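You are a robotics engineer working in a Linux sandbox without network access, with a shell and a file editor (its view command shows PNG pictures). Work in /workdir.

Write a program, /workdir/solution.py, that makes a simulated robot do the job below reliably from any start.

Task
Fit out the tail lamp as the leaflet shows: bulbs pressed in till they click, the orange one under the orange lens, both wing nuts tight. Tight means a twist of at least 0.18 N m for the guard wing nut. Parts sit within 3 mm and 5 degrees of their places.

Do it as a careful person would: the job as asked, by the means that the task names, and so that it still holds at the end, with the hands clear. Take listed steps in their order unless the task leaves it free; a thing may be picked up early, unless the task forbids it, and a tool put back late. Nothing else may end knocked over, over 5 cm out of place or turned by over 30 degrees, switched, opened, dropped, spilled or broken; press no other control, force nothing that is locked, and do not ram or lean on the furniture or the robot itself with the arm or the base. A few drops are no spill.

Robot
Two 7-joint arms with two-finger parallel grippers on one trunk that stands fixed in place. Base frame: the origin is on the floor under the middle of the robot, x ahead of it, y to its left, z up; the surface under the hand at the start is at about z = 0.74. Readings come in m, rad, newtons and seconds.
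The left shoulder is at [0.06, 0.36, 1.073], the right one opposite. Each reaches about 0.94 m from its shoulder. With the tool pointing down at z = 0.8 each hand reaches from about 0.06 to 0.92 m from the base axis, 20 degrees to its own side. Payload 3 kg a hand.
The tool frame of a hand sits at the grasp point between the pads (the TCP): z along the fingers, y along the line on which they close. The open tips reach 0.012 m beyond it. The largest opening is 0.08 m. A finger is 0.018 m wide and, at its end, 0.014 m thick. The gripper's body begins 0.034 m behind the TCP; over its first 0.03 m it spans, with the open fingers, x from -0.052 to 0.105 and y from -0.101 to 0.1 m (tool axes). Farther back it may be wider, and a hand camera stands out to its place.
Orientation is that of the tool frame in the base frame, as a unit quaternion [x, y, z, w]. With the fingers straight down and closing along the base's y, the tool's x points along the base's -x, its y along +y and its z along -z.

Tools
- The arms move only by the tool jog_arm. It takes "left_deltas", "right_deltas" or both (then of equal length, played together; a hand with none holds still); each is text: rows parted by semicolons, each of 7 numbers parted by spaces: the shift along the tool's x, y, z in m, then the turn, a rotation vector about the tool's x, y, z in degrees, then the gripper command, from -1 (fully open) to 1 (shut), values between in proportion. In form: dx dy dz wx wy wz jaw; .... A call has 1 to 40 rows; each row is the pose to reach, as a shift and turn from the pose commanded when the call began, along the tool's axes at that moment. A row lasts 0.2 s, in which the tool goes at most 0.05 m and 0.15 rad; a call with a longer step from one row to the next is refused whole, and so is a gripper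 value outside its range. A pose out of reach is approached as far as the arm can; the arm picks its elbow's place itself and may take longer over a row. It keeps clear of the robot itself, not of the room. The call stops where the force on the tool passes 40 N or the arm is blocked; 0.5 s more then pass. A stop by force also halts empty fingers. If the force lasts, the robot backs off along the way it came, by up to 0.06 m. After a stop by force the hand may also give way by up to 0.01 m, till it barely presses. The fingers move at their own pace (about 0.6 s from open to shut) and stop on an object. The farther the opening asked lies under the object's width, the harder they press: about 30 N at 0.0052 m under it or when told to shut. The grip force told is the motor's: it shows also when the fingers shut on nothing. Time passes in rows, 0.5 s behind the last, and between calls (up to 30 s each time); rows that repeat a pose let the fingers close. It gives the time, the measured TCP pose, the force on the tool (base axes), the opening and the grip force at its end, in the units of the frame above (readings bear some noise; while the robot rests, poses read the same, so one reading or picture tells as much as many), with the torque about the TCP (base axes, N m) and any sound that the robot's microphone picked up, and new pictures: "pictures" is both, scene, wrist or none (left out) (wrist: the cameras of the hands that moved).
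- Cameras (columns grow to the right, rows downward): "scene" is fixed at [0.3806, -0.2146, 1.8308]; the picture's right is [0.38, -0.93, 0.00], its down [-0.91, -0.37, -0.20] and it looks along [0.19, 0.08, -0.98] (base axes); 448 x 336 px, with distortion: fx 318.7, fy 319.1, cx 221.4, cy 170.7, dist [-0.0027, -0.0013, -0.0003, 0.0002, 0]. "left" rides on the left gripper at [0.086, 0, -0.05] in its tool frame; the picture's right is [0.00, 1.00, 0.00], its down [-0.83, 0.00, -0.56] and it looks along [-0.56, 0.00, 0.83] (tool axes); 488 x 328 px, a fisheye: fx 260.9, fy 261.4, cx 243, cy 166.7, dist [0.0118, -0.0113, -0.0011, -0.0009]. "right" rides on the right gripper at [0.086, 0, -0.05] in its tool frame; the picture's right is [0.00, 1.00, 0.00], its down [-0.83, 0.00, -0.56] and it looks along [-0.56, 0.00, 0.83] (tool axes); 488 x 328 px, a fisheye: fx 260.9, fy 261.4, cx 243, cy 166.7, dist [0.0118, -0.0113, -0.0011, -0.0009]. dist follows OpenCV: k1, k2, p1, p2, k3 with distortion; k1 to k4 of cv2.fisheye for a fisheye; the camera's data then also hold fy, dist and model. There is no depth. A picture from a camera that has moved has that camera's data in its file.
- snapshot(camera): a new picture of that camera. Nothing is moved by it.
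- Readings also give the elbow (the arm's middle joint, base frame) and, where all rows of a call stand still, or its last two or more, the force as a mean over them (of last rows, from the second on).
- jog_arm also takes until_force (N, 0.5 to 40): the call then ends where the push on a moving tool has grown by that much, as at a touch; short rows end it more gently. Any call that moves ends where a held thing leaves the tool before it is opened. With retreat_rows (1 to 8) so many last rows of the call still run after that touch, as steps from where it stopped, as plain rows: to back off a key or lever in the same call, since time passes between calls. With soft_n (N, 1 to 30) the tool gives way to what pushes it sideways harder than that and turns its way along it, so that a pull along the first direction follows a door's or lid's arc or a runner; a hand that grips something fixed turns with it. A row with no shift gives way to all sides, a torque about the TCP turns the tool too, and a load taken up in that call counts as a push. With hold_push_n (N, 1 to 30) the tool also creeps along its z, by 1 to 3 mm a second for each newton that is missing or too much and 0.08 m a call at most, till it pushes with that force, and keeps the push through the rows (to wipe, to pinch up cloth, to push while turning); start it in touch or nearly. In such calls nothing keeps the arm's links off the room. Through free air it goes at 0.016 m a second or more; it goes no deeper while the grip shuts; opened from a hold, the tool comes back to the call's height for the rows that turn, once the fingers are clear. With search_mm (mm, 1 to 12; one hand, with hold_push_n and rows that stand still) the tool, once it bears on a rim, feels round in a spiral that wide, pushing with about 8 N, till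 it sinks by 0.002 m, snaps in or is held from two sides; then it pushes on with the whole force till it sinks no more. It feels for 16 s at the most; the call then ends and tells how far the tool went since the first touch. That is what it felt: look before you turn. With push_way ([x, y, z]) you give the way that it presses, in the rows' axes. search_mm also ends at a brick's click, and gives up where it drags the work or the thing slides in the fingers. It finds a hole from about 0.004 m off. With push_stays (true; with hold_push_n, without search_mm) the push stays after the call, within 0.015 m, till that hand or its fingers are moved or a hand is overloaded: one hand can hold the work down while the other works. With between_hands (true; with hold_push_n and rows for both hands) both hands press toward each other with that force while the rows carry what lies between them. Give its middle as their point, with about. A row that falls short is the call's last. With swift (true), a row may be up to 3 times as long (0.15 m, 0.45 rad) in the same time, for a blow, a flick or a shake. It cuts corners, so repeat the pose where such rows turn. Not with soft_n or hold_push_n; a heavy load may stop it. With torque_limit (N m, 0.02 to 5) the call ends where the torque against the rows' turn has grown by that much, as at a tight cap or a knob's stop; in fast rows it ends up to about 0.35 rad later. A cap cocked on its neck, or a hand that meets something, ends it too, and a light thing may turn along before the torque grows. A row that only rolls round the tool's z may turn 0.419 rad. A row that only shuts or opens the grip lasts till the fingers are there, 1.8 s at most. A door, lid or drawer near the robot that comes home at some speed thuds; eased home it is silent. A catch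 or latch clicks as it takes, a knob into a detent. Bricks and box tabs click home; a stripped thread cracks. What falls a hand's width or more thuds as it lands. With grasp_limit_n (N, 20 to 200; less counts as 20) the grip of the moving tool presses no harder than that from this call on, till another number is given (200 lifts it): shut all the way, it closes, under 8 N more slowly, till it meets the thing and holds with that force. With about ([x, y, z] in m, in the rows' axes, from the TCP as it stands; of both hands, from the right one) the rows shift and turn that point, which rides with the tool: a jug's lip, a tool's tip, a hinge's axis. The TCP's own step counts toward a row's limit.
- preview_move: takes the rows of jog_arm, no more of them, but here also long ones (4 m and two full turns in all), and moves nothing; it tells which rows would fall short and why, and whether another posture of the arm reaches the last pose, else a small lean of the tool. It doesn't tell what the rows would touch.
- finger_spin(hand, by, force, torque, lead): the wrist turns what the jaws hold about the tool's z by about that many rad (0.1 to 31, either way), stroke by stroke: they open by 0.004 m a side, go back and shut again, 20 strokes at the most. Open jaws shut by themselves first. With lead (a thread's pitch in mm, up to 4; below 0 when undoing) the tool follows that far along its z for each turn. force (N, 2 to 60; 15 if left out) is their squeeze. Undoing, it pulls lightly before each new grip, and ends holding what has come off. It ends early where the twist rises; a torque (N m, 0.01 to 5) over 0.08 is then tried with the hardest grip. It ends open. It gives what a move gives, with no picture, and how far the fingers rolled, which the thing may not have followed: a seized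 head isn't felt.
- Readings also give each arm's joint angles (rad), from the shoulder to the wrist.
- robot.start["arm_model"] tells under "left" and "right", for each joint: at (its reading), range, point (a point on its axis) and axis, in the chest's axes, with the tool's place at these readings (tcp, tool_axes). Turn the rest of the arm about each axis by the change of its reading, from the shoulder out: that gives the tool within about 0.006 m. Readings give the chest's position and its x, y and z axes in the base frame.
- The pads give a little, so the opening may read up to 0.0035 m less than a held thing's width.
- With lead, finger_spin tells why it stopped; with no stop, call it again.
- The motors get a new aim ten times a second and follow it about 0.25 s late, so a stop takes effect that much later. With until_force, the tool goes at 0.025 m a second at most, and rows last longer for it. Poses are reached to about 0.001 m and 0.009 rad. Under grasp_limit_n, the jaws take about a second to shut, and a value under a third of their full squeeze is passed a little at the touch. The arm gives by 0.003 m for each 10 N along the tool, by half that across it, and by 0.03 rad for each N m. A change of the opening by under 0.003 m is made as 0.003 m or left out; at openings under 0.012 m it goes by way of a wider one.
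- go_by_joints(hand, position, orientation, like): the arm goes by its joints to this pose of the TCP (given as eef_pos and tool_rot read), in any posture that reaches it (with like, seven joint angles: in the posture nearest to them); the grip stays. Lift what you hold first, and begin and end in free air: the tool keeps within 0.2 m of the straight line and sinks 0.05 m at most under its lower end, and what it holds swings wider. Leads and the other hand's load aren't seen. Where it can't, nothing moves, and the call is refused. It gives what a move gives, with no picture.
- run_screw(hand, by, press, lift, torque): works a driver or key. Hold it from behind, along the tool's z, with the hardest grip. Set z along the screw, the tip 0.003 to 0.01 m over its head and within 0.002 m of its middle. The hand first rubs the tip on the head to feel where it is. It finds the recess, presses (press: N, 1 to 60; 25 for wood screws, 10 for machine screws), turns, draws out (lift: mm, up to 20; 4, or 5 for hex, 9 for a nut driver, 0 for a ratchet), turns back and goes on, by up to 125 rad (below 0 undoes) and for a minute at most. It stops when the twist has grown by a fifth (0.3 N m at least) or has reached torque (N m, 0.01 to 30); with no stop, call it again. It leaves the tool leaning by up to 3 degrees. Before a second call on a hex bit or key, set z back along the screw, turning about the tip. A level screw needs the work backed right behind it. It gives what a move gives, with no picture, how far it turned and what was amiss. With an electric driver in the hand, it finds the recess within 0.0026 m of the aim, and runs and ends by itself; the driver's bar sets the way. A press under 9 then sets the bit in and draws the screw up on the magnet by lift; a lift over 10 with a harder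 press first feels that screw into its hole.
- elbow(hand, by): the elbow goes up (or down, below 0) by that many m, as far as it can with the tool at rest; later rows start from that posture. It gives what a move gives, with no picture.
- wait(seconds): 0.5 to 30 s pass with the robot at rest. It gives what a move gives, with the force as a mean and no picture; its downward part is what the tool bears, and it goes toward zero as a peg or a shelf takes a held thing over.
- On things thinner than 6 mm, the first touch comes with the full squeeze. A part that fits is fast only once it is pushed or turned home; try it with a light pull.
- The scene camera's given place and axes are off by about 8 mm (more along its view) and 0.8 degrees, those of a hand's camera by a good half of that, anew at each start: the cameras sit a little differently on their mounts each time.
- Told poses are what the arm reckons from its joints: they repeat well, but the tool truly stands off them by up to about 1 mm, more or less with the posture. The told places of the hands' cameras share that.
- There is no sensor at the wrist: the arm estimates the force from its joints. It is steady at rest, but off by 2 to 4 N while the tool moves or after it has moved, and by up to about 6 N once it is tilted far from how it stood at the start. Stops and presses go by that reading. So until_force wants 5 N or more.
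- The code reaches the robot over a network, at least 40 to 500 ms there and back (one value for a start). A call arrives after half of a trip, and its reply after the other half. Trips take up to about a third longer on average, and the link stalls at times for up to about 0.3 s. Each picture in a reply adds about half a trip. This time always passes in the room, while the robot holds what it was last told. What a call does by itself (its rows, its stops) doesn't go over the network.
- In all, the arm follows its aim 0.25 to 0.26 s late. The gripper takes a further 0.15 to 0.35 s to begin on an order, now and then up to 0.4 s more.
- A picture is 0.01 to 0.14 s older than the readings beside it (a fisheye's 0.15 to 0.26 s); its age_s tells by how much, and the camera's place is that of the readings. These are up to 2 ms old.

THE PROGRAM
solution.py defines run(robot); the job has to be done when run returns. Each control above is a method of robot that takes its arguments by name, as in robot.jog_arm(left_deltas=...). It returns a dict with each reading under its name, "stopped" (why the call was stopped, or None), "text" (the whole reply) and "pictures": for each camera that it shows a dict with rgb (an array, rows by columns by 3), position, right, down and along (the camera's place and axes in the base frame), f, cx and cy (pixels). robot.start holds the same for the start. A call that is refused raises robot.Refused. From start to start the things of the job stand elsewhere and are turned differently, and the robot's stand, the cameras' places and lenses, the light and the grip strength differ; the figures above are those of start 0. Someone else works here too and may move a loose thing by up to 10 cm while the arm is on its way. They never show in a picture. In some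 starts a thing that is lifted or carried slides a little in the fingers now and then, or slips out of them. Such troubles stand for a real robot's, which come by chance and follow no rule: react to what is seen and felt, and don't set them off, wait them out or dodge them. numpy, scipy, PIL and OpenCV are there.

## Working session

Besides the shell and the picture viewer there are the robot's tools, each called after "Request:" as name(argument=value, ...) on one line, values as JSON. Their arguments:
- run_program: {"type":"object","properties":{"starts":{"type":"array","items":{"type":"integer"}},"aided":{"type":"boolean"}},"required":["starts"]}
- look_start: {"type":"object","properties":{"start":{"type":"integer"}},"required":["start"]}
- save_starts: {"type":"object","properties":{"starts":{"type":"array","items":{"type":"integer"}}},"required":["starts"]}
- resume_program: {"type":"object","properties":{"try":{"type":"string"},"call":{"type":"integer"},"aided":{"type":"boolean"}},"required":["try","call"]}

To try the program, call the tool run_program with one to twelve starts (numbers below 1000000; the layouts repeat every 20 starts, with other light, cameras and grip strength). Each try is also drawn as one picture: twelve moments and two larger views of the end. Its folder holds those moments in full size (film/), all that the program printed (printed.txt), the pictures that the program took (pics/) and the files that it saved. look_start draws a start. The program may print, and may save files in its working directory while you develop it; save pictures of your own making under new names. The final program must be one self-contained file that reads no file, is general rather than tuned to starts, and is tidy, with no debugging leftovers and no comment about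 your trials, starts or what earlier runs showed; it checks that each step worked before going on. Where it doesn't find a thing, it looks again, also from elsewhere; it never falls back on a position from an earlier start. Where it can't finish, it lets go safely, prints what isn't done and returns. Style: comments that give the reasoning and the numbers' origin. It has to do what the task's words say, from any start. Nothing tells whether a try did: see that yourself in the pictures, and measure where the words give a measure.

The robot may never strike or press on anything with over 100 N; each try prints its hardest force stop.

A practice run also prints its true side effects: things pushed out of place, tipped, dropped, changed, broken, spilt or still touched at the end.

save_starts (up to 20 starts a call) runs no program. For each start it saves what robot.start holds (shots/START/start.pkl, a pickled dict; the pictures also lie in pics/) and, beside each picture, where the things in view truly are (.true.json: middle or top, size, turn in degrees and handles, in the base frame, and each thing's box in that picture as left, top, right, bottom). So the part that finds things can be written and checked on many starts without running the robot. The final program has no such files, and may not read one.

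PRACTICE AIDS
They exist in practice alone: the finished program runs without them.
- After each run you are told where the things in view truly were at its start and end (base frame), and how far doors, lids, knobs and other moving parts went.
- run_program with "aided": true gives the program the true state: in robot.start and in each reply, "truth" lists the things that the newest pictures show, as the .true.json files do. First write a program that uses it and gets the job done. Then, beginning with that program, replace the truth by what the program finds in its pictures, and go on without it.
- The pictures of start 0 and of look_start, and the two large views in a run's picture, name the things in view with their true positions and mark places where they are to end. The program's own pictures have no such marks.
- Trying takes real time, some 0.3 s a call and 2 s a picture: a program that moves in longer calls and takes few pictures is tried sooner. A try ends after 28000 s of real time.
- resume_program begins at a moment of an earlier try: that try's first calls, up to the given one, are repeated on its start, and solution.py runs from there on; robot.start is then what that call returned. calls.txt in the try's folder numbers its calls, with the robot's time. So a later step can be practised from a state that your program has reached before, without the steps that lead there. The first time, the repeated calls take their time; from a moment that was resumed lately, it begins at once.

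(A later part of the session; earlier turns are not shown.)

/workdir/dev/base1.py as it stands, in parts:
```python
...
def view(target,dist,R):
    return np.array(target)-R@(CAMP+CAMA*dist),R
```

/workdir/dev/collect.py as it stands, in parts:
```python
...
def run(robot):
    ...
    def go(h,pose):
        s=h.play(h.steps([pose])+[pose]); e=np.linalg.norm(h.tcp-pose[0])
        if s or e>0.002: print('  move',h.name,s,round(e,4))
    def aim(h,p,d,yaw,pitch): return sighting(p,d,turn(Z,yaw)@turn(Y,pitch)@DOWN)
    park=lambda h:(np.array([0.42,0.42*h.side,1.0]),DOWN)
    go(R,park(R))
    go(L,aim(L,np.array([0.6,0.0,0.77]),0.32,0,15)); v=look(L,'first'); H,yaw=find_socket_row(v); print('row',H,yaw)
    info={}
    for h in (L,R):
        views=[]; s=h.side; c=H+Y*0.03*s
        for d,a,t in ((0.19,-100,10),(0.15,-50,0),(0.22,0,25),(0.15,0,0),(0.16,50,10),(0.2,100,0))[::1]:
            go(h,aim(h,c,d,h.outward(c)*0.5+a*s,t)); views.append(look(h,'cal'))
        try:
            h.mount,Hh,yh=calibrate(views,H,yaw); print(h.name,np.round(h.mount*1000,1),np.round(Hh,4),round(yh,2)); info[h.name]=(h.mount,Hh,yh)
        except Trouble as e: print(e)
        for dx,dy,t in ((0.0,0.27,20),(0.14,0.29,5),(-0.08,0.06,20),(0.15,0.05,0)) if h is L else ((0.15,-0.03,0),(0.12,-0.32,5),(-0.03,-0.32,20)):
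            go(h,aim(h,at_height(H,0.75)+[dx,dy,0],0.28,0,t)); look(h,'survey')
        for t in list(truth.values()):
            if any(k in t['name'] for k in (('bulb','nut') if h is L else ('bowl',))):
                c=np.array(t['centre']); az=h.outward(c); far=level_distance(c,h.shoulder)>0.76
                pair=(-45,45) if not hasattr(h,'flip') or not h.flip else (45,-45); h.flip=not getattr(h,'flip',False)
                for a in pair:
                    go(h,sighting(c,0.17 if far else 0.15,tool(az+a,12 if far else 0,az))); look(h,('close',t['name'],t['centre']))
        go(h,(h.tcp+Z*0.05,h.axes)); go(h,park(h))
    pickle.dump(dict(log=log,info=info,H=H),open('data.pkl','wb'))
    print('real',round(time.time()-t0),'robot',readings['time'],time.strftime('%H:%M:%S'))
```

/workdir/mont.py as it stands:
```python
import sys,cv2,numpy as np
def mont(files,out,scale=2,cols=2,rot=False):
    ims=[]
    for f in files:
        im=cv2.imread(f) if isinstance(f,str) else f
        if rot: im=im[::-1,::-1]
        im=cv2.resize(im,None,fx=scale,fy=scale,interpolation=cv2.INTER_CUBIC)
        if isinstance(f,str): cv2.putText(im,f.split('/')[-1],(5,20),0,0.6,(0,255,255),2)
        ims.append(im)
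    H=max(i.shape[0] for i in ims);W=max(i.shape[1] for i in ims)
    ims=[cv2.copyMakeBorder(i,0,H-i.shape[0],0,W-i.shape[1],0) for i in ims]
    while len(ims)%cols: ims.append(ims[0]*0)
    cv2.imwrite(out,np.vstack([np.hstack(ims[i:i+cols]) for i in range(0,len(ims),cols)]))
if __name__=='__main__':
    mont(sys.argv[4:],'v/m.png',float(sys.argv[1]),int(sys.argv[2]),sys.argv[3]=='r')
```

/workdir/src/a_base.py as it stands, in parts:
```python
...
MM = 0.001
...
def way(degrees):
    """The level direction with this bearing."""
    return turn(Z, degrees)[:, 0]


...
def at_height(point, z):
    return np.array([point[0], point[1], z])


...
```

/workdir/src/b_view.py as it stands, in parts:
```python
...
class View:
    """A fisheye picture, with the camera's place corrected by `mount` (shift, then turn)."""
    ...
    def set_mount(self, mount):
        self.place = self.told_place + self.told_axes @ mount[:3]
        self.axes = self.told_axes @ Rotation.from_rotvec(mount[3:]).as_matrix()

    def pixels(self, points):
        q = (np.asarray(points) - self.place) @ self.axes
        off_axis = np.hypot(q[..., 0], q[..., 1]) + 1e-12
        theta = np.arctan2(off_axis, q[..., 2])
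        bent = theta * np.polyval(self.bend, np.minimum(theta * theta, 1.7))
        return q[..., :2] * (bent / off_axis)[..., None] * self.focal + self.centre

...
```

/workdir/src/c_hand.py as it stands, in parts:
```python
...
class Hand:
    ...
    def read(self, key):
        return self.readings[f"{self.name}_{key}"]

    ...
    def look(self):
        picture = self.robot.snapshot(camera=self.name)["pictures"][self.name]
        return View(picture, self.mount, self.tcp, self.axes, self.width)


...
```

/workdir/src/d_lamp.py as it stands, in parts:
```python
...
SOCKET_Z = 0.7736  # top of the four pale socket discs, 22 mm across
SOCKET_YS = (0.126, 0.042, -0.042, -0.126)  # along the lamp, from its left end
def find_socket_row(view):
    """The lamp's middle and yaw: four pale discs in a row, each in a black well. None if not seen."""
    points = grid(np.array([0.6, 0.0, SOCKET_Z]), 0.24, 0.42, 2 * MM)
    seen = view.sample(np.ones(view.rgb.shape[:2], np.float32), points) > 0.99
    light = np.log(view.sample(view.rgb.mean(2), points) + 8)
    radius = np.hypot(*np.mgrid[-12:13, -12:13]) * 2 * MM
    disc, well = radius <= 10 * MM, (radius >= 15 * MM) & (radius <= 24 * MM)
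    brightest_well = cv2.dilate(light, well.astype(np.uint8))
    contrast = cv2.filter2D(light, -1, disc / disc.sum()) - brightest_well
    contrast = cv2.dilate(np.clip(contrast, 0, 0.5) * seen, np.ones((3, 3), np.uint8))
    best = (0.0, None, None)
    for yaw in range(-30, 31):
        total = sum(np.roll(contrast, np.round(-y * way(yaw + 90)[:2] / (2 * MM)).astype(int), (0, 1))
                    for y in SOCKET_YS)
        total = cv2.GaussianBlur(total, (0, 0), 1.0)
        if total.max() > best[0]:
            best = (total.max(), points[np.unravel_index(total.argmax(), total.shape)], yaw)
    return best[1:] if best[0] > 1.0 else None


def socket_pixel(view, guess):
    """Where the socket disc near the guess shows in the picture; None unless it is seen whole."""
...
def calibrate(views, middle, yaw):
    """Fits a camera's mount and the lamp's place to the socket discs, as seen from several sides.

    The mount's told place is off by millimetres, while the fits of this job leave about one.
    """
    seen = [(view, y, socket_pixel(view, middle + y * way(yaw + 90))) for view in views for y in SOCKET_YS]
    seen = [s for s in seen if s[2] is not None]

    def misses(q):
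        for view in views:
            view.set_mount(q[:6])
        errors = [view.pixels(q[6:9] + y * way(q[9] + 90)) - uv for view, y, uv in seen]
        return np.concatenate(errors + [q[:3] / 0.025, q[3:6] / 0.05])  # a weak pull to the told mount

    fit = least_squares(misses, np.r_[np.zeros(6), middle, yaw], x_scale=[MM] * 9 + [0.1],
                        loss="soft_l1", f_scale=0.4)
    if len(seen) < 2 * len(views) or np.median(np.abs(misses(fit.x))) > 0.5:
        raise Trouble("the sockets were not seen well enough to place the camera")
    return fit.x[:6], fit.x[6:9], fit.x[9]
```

```bash
cd /workdir; cat > dev/ld.py <<'EOF'
import pickle,glob,sys,numpy as np
sys.path.insert(0,'/workdir')
from mont import mont
for _f in sorted(glob.glob('/workdir/src/*.py')): exec(compile(open(_f).read(),_f,'exec'))
def load(run):
    D=pickle.load(open(f'/workdir/runs/{run}/data.pkl','rb'))
    for e in D['log']:
        e['view']=View(e['pic'],D['info'][e['hand']][0] if e['hand'] in D['info'] else np.zeros(6),e['tcp'],e['axes'],e['width'])
    return D
EOF
cat > t1.py <<'EOF'
exec(open('dev/ld.py').read())
for run in sorted(glob.glob('runs/017_*')):
    D=load(run[5:])
    for h in ('left','right'):
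        for tags,zw in ((('cal',),0),(('cal','first','survey'),0),(('cal','first','survey'),1)):
            views=[e['view'] for e in D['log'] if e['hand']==h and e['tag'] in tags]
            mid=D['info'][h][1].copy(); mid[2]=SOCKET_Z
            seen=[(i,v,y,socket_pixel(v,mid+y*Y)) for i,v in enumerate(views) for y in SOCKET_YS]; seen=[s for s in seen if s[3] is not None]
            def misses(q):
                for v in views: v.set_mount(q[:6])
                return np.concatenate([v.pixels(q[6:9]+y*way(q[9]+90))-uv for i,v,y,uv in seen]+[q[:3]/0.025,q[3:6]/0.05,[zw*(q[8]-SOCKET_Z)/0.0003]])
            f=least_squares(misses,np.r_[np.zeros(6),mid,0],x_scale=[MM]*9+[0.1],loss='soft_l1',f_scale=0.4)
            print(run[5:],h,len(tags),zw,np.bincount([s[0] for s in seen]),np.round(f.x[:6]*1000,1),np.round(f.x[6:9],4),round(f.x[9],2),'rms',f.fun[:-7].std().round(2),np.abs(f.fun).max().round(1))
EOF
python t1.py
```

```text
017_start1 left 1 0 [3 1 4 3 4 2] [ -0.8   1.7   2.4  -1.1   8.  -11.9] [ 0.6039 -0.0787  0.7716] 0.69 rms 0.18 0.6
017_start1 left 3 0 [4 3 1 4 3 4 2 2 2 3 4] [-1.   2.2  1.6  0.4  9.   0.9] [ 0.6036 -0.0788  0.7723] -0.02 rms 0.31 0.9
017_start1 left 3 1 [4 3 1 4 3 4 2 2 2 3 4] [-0.9  3.   0.7  1.7  8.8  1.1] [ 0.6036 -0.0788  0.7736] -0.01 rms 0.33 0.8
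017_start1 right 1 0 [3 2 4 3 3 2] [-1.8  1.3 -3.1  0.2 -7.7  0.8] [ 0.6035 -0.0803  0.7742] -0.04 rms 0.31 0.9
017_start1 right 3 0 [3 2 4 3 3 2 4 1 1] [-1.9  1.6 -3.3  1.1 -7.  -0.8] [ 0.6035 -0.0802  0.7744] 0.04 rms 0.28 0.9
017_start1 right 3 1 [3 2 4 3 3 2 4 1 1] [-1.9  1.  -2.7 -0.1 -7.2 -0.8] [ 0.6035 -0.0802  0.7736] 0.04 rms 0.29 0.9
017_start12 left 1 0 [3 2 4 3 4 2] [  4.9   0.9   0.9  -3.   -0.3 -13.3] [ 0.6534 -0.08    0.7748] 0.22 rms 0.24 0.7
017_start12 left 3 0 [4 3 2 4 3 4 2 2 2 3 4] [  5.1   1.9  -0.1   0.8  -1.  -10. ] [ 0.6534 -0.0799  0.7756] 0.02 rms 0.31 1.0
017_start12 left 3 1 [4 3 2 4 3 4 2 2 2 3 4] [  5.    0.7   1.6  -0.8  -0.7 -10.2] [ 0.6534 -0.08    0.7737] 0.02 rms 0.35 0.8
017_start12 right 1 0 [3 2 4 3 3 3] [-2.4  2.9 -1.6 10.5  1.8  0.2] [ 0.6533 -0.08    0.7741] -0.05 rms 0.28 0.8
017_start12 right 3 0 [3 2 4 3 3 3 4 1 1] [-2.7  2.8 -1.4 10.3  3.4  1. ] [ 0.6533 -0.08    0.7738] -0.02 rms 0.28 0.7
017_start12 right 3 1 [3 2 4 3 3 3 4 1 1] [-2.7  2.6 -1.3 10.1  3.4  1.1] [ 0.6533 -0.08    0.7736] -0.02 rms 0.28 0.7
017_start15 left 1 0 [3 1 4 3 4 2] [ 1.4 -1.3  9.1  3.3  4.1  0.5] [ 0.5533 -0.0304  0.7722] -0.05 rms 0.3 1.1
017_start15 left 3 0 [4 3 1 4 3 4 2 2 2 4 4] [ 1.2 -1.2  8.9  3.7  5.3 -1.2] [ 0.5534 -0.0304  0.7724] 0.06 rms 0.24 1.0
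017_start15 left 3 1 [4 3 1 4 3 4 2 2 2 4 4] [ 1.2 -0.4  8.1  5.   5.1 -1.2] [ 0.5534 -0.0304  0.7735] 0.07 rms 0.27 0.9
017_start15 right 1 0 [3 2 4 3 4 2] [-0.9  1.6 -6.1 -4.4  0.5 -3.9] [ 0.5527 -0.0299  0.7739] 0.2 rms 0.2 0.8
017_start15 right 3 0 [3 2 4 3 4 2 4 1 1] [-0.8  1.6 -6.2 -4.6 -0.  -0.8] [ 0.5529 -0.0298  0.774 ] 0.01 rms 0.18 0.7
017_start15 right 3 1 [3 2 4 3 4 2 4 1 1] [-0.9  1.3 -5.9 -5.  -0.1 -0.7] [ 0.5528 -0.0298  0.7736] 0.02 rms 0.18 0.7
017_start5 left 1 0 [3 1 4 3 3 2] [  1.2   2.8  -7.8   8.4   7.8 -13.7] [ 0.6541 -0.0301  0.7737] 0.67 rms 0.26 0.8
017_start5 left 3 0 [4 3 1 4 3 3 2 2 2 3 4] [ 1.5  1.9 -7.8  4.4  5.3 -3.1] [ 0.6537 -0.0302  0.7734] 0.05 rms 0.26 1.1
017_start5 left 3 1 [4 3 1 4 3 3 2 2 2 3 4] [ 1.6  2.1 -7.9  4.6  5.3 -3.1] [ 0.6538 -0.0302  0.7736] 0.05 rms 0.26 1.0
017_start5 right 1 0 [3 2 4 3 4 2] [ 5.9 -0.5  4.7 -2.5  4.2  1. ] [ 0.6535 -0.0302  0.7746] -0.08 rms 0.38 1.7
017_start5 right 3 0 [3 2 4 3 4 2 4 1 1] [ 5.9 -1.1  5.2 -4.7  4.2 -1.5] [ 0.6533 -0.0302  0.7741] 0.05 rms 0.35 1.7
017_start5 right 3 1 [3 2 4 3 4 2 4 1 1] [ 6.  -1.5  5.6 -5.3  4.1 -1.4] [ 0.6533 -0.0302  0.7736] 0.05 rms 0.35 1.7
```

```bash
cd /workdir; cat > t2.py <<'EOF'
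exec(open('dev/ld.py').read())
D=load('017_start12')
ims=[e['pic']['rgb'][::-1,::-1,::-1].copy() for e in D['log'] if e['tag']!='cal']
mont(ims[:8]+ims[8:16:2]+ims[17:]  ,'v/m.png',1,4)
EOF
python t2.py
```

```text
(no output)
```

View /workdir/v/m.png

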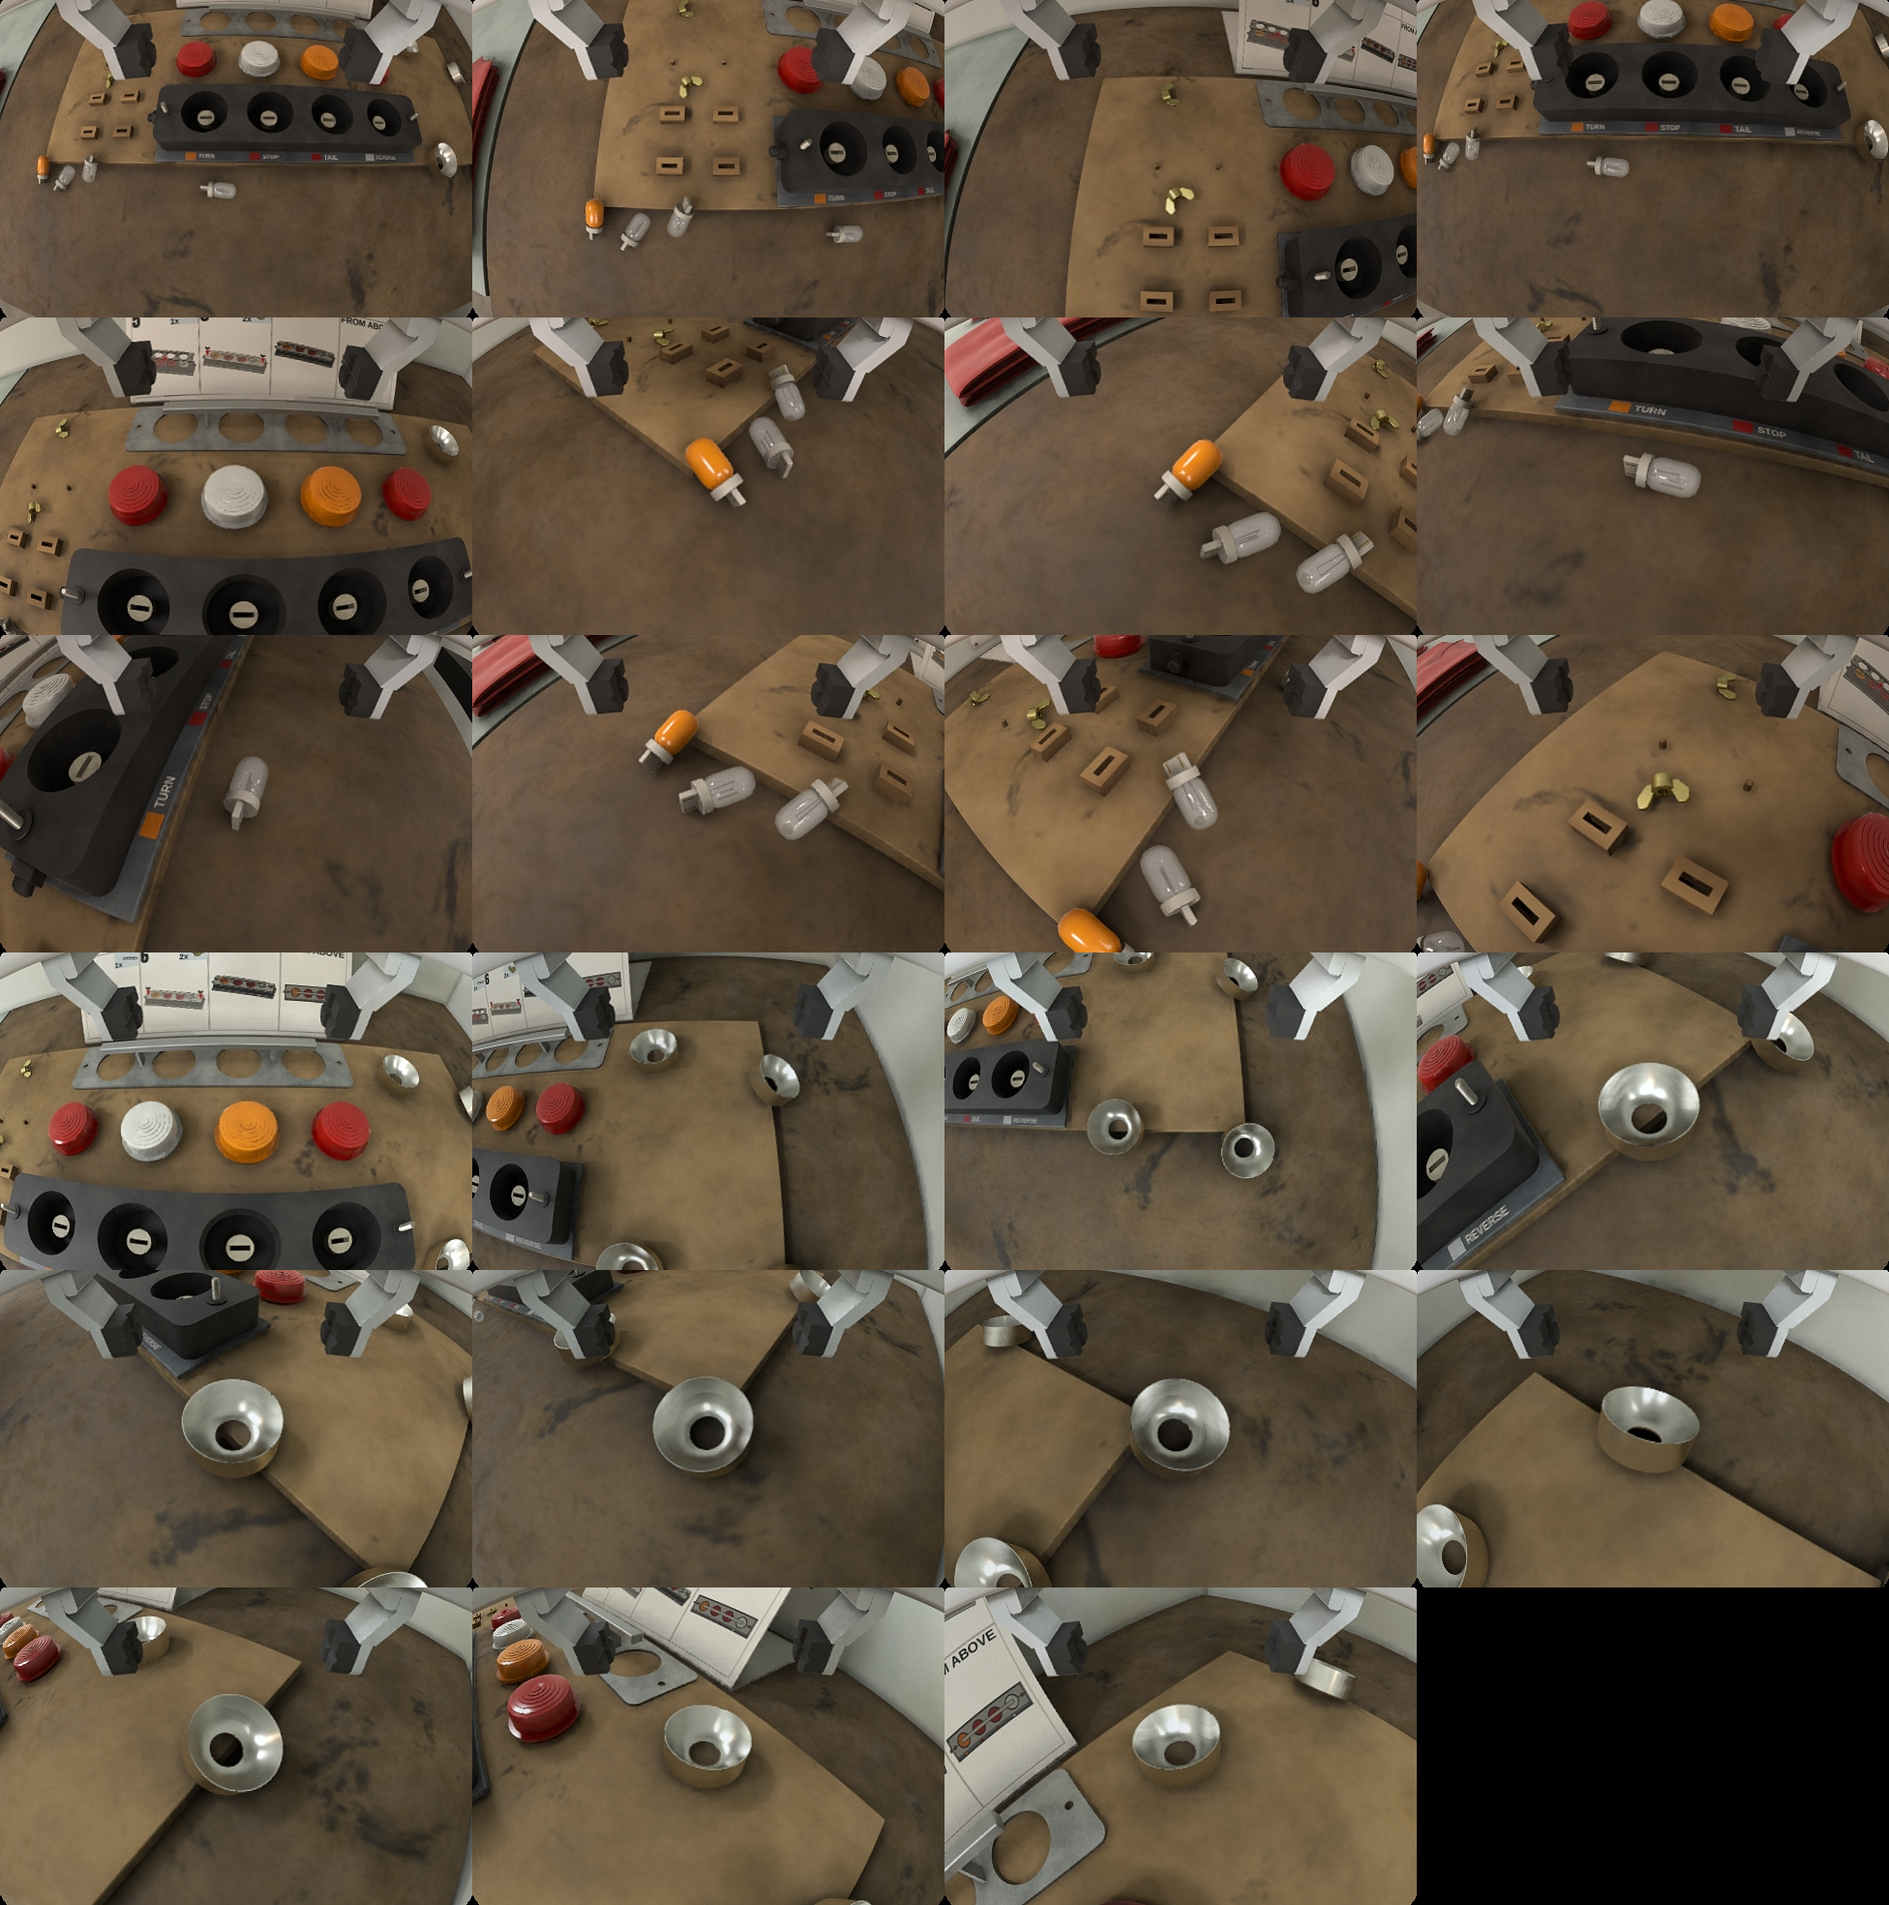

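```bash
cd /workdir; python - <<'EOF'
import re
s=open('dev/collect.py').read()
old=s[s.index("        views=[]; s=h.side"):s.index("        try:\n            h.mount")]
new='''        views=[v] if h is L else []; s=h.side
        for y,d,a,t in ((0.11,0.2,0,30),(0.09,0.17,-90,5),(-0.08,0.2,0,0),(0.0,0.17,80,5))if h is L else ((0.11,0.2,0,30),(0.09,0.17,-90,5),(-0.08,0.2,0,0),(0.0,0.17,80,5),(0,0.3,0,15)):
            c=H+Y*y*s; go(h,aim(h,c,d,a*s,t)); views.append(look(h,'cal'))
'''
s=s.replace(old,new)
s=s.replace("    pickle.dump(dict(log","""    for row in ('0.01 0 0 0 0 20 -1','0 0 0.01 0 0 -20 -1','0 0 0 1 0 20 -1'):
        try: robot.jog_arm(right_deltas=row); print('ok',row)
        except robot.Refused as e: print('refused',row,e)
    pickle.dump(dict(log""")
open('dev/collect.py','w').write(s)
s=open('src/d_lamp.py').read()
s=s.replace("""        errors = [view.pixels(q[6:9] + y * way(q[9] + 90)) - uv for view, y, uv in seen]""","""        errors = [view.pixels(at_height(q[6:8], SOCKET_Z) + y * way(q[8] + 90)) - uv for view, y, uv in seen]""")
s=s.replace("np.r_[np.zeros(6), middle, yaw], x_scale=[MM] * 9 + [0.1]","np.r_[np.zeros(6), middle[:2], yaw], x_scale=[MM] * 8 + [0.1]")
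s=s.replace("return fit.x[:6], fit.x[6:9], fit.x[9]","return fit.x[:6], at_height(fit.x[6:8], SOCKET_Z), fit.x[8]")
s=s.replace("best[0] > 1.0","best[0] > 1.6")
open('src/d_lamp.py','w').write(s)
EOF
cat src/a_base.py src/b_view.py src/c_hand.py src/d_lamp.py dev/collect.py > solution.py
```

```text
(no output)
```

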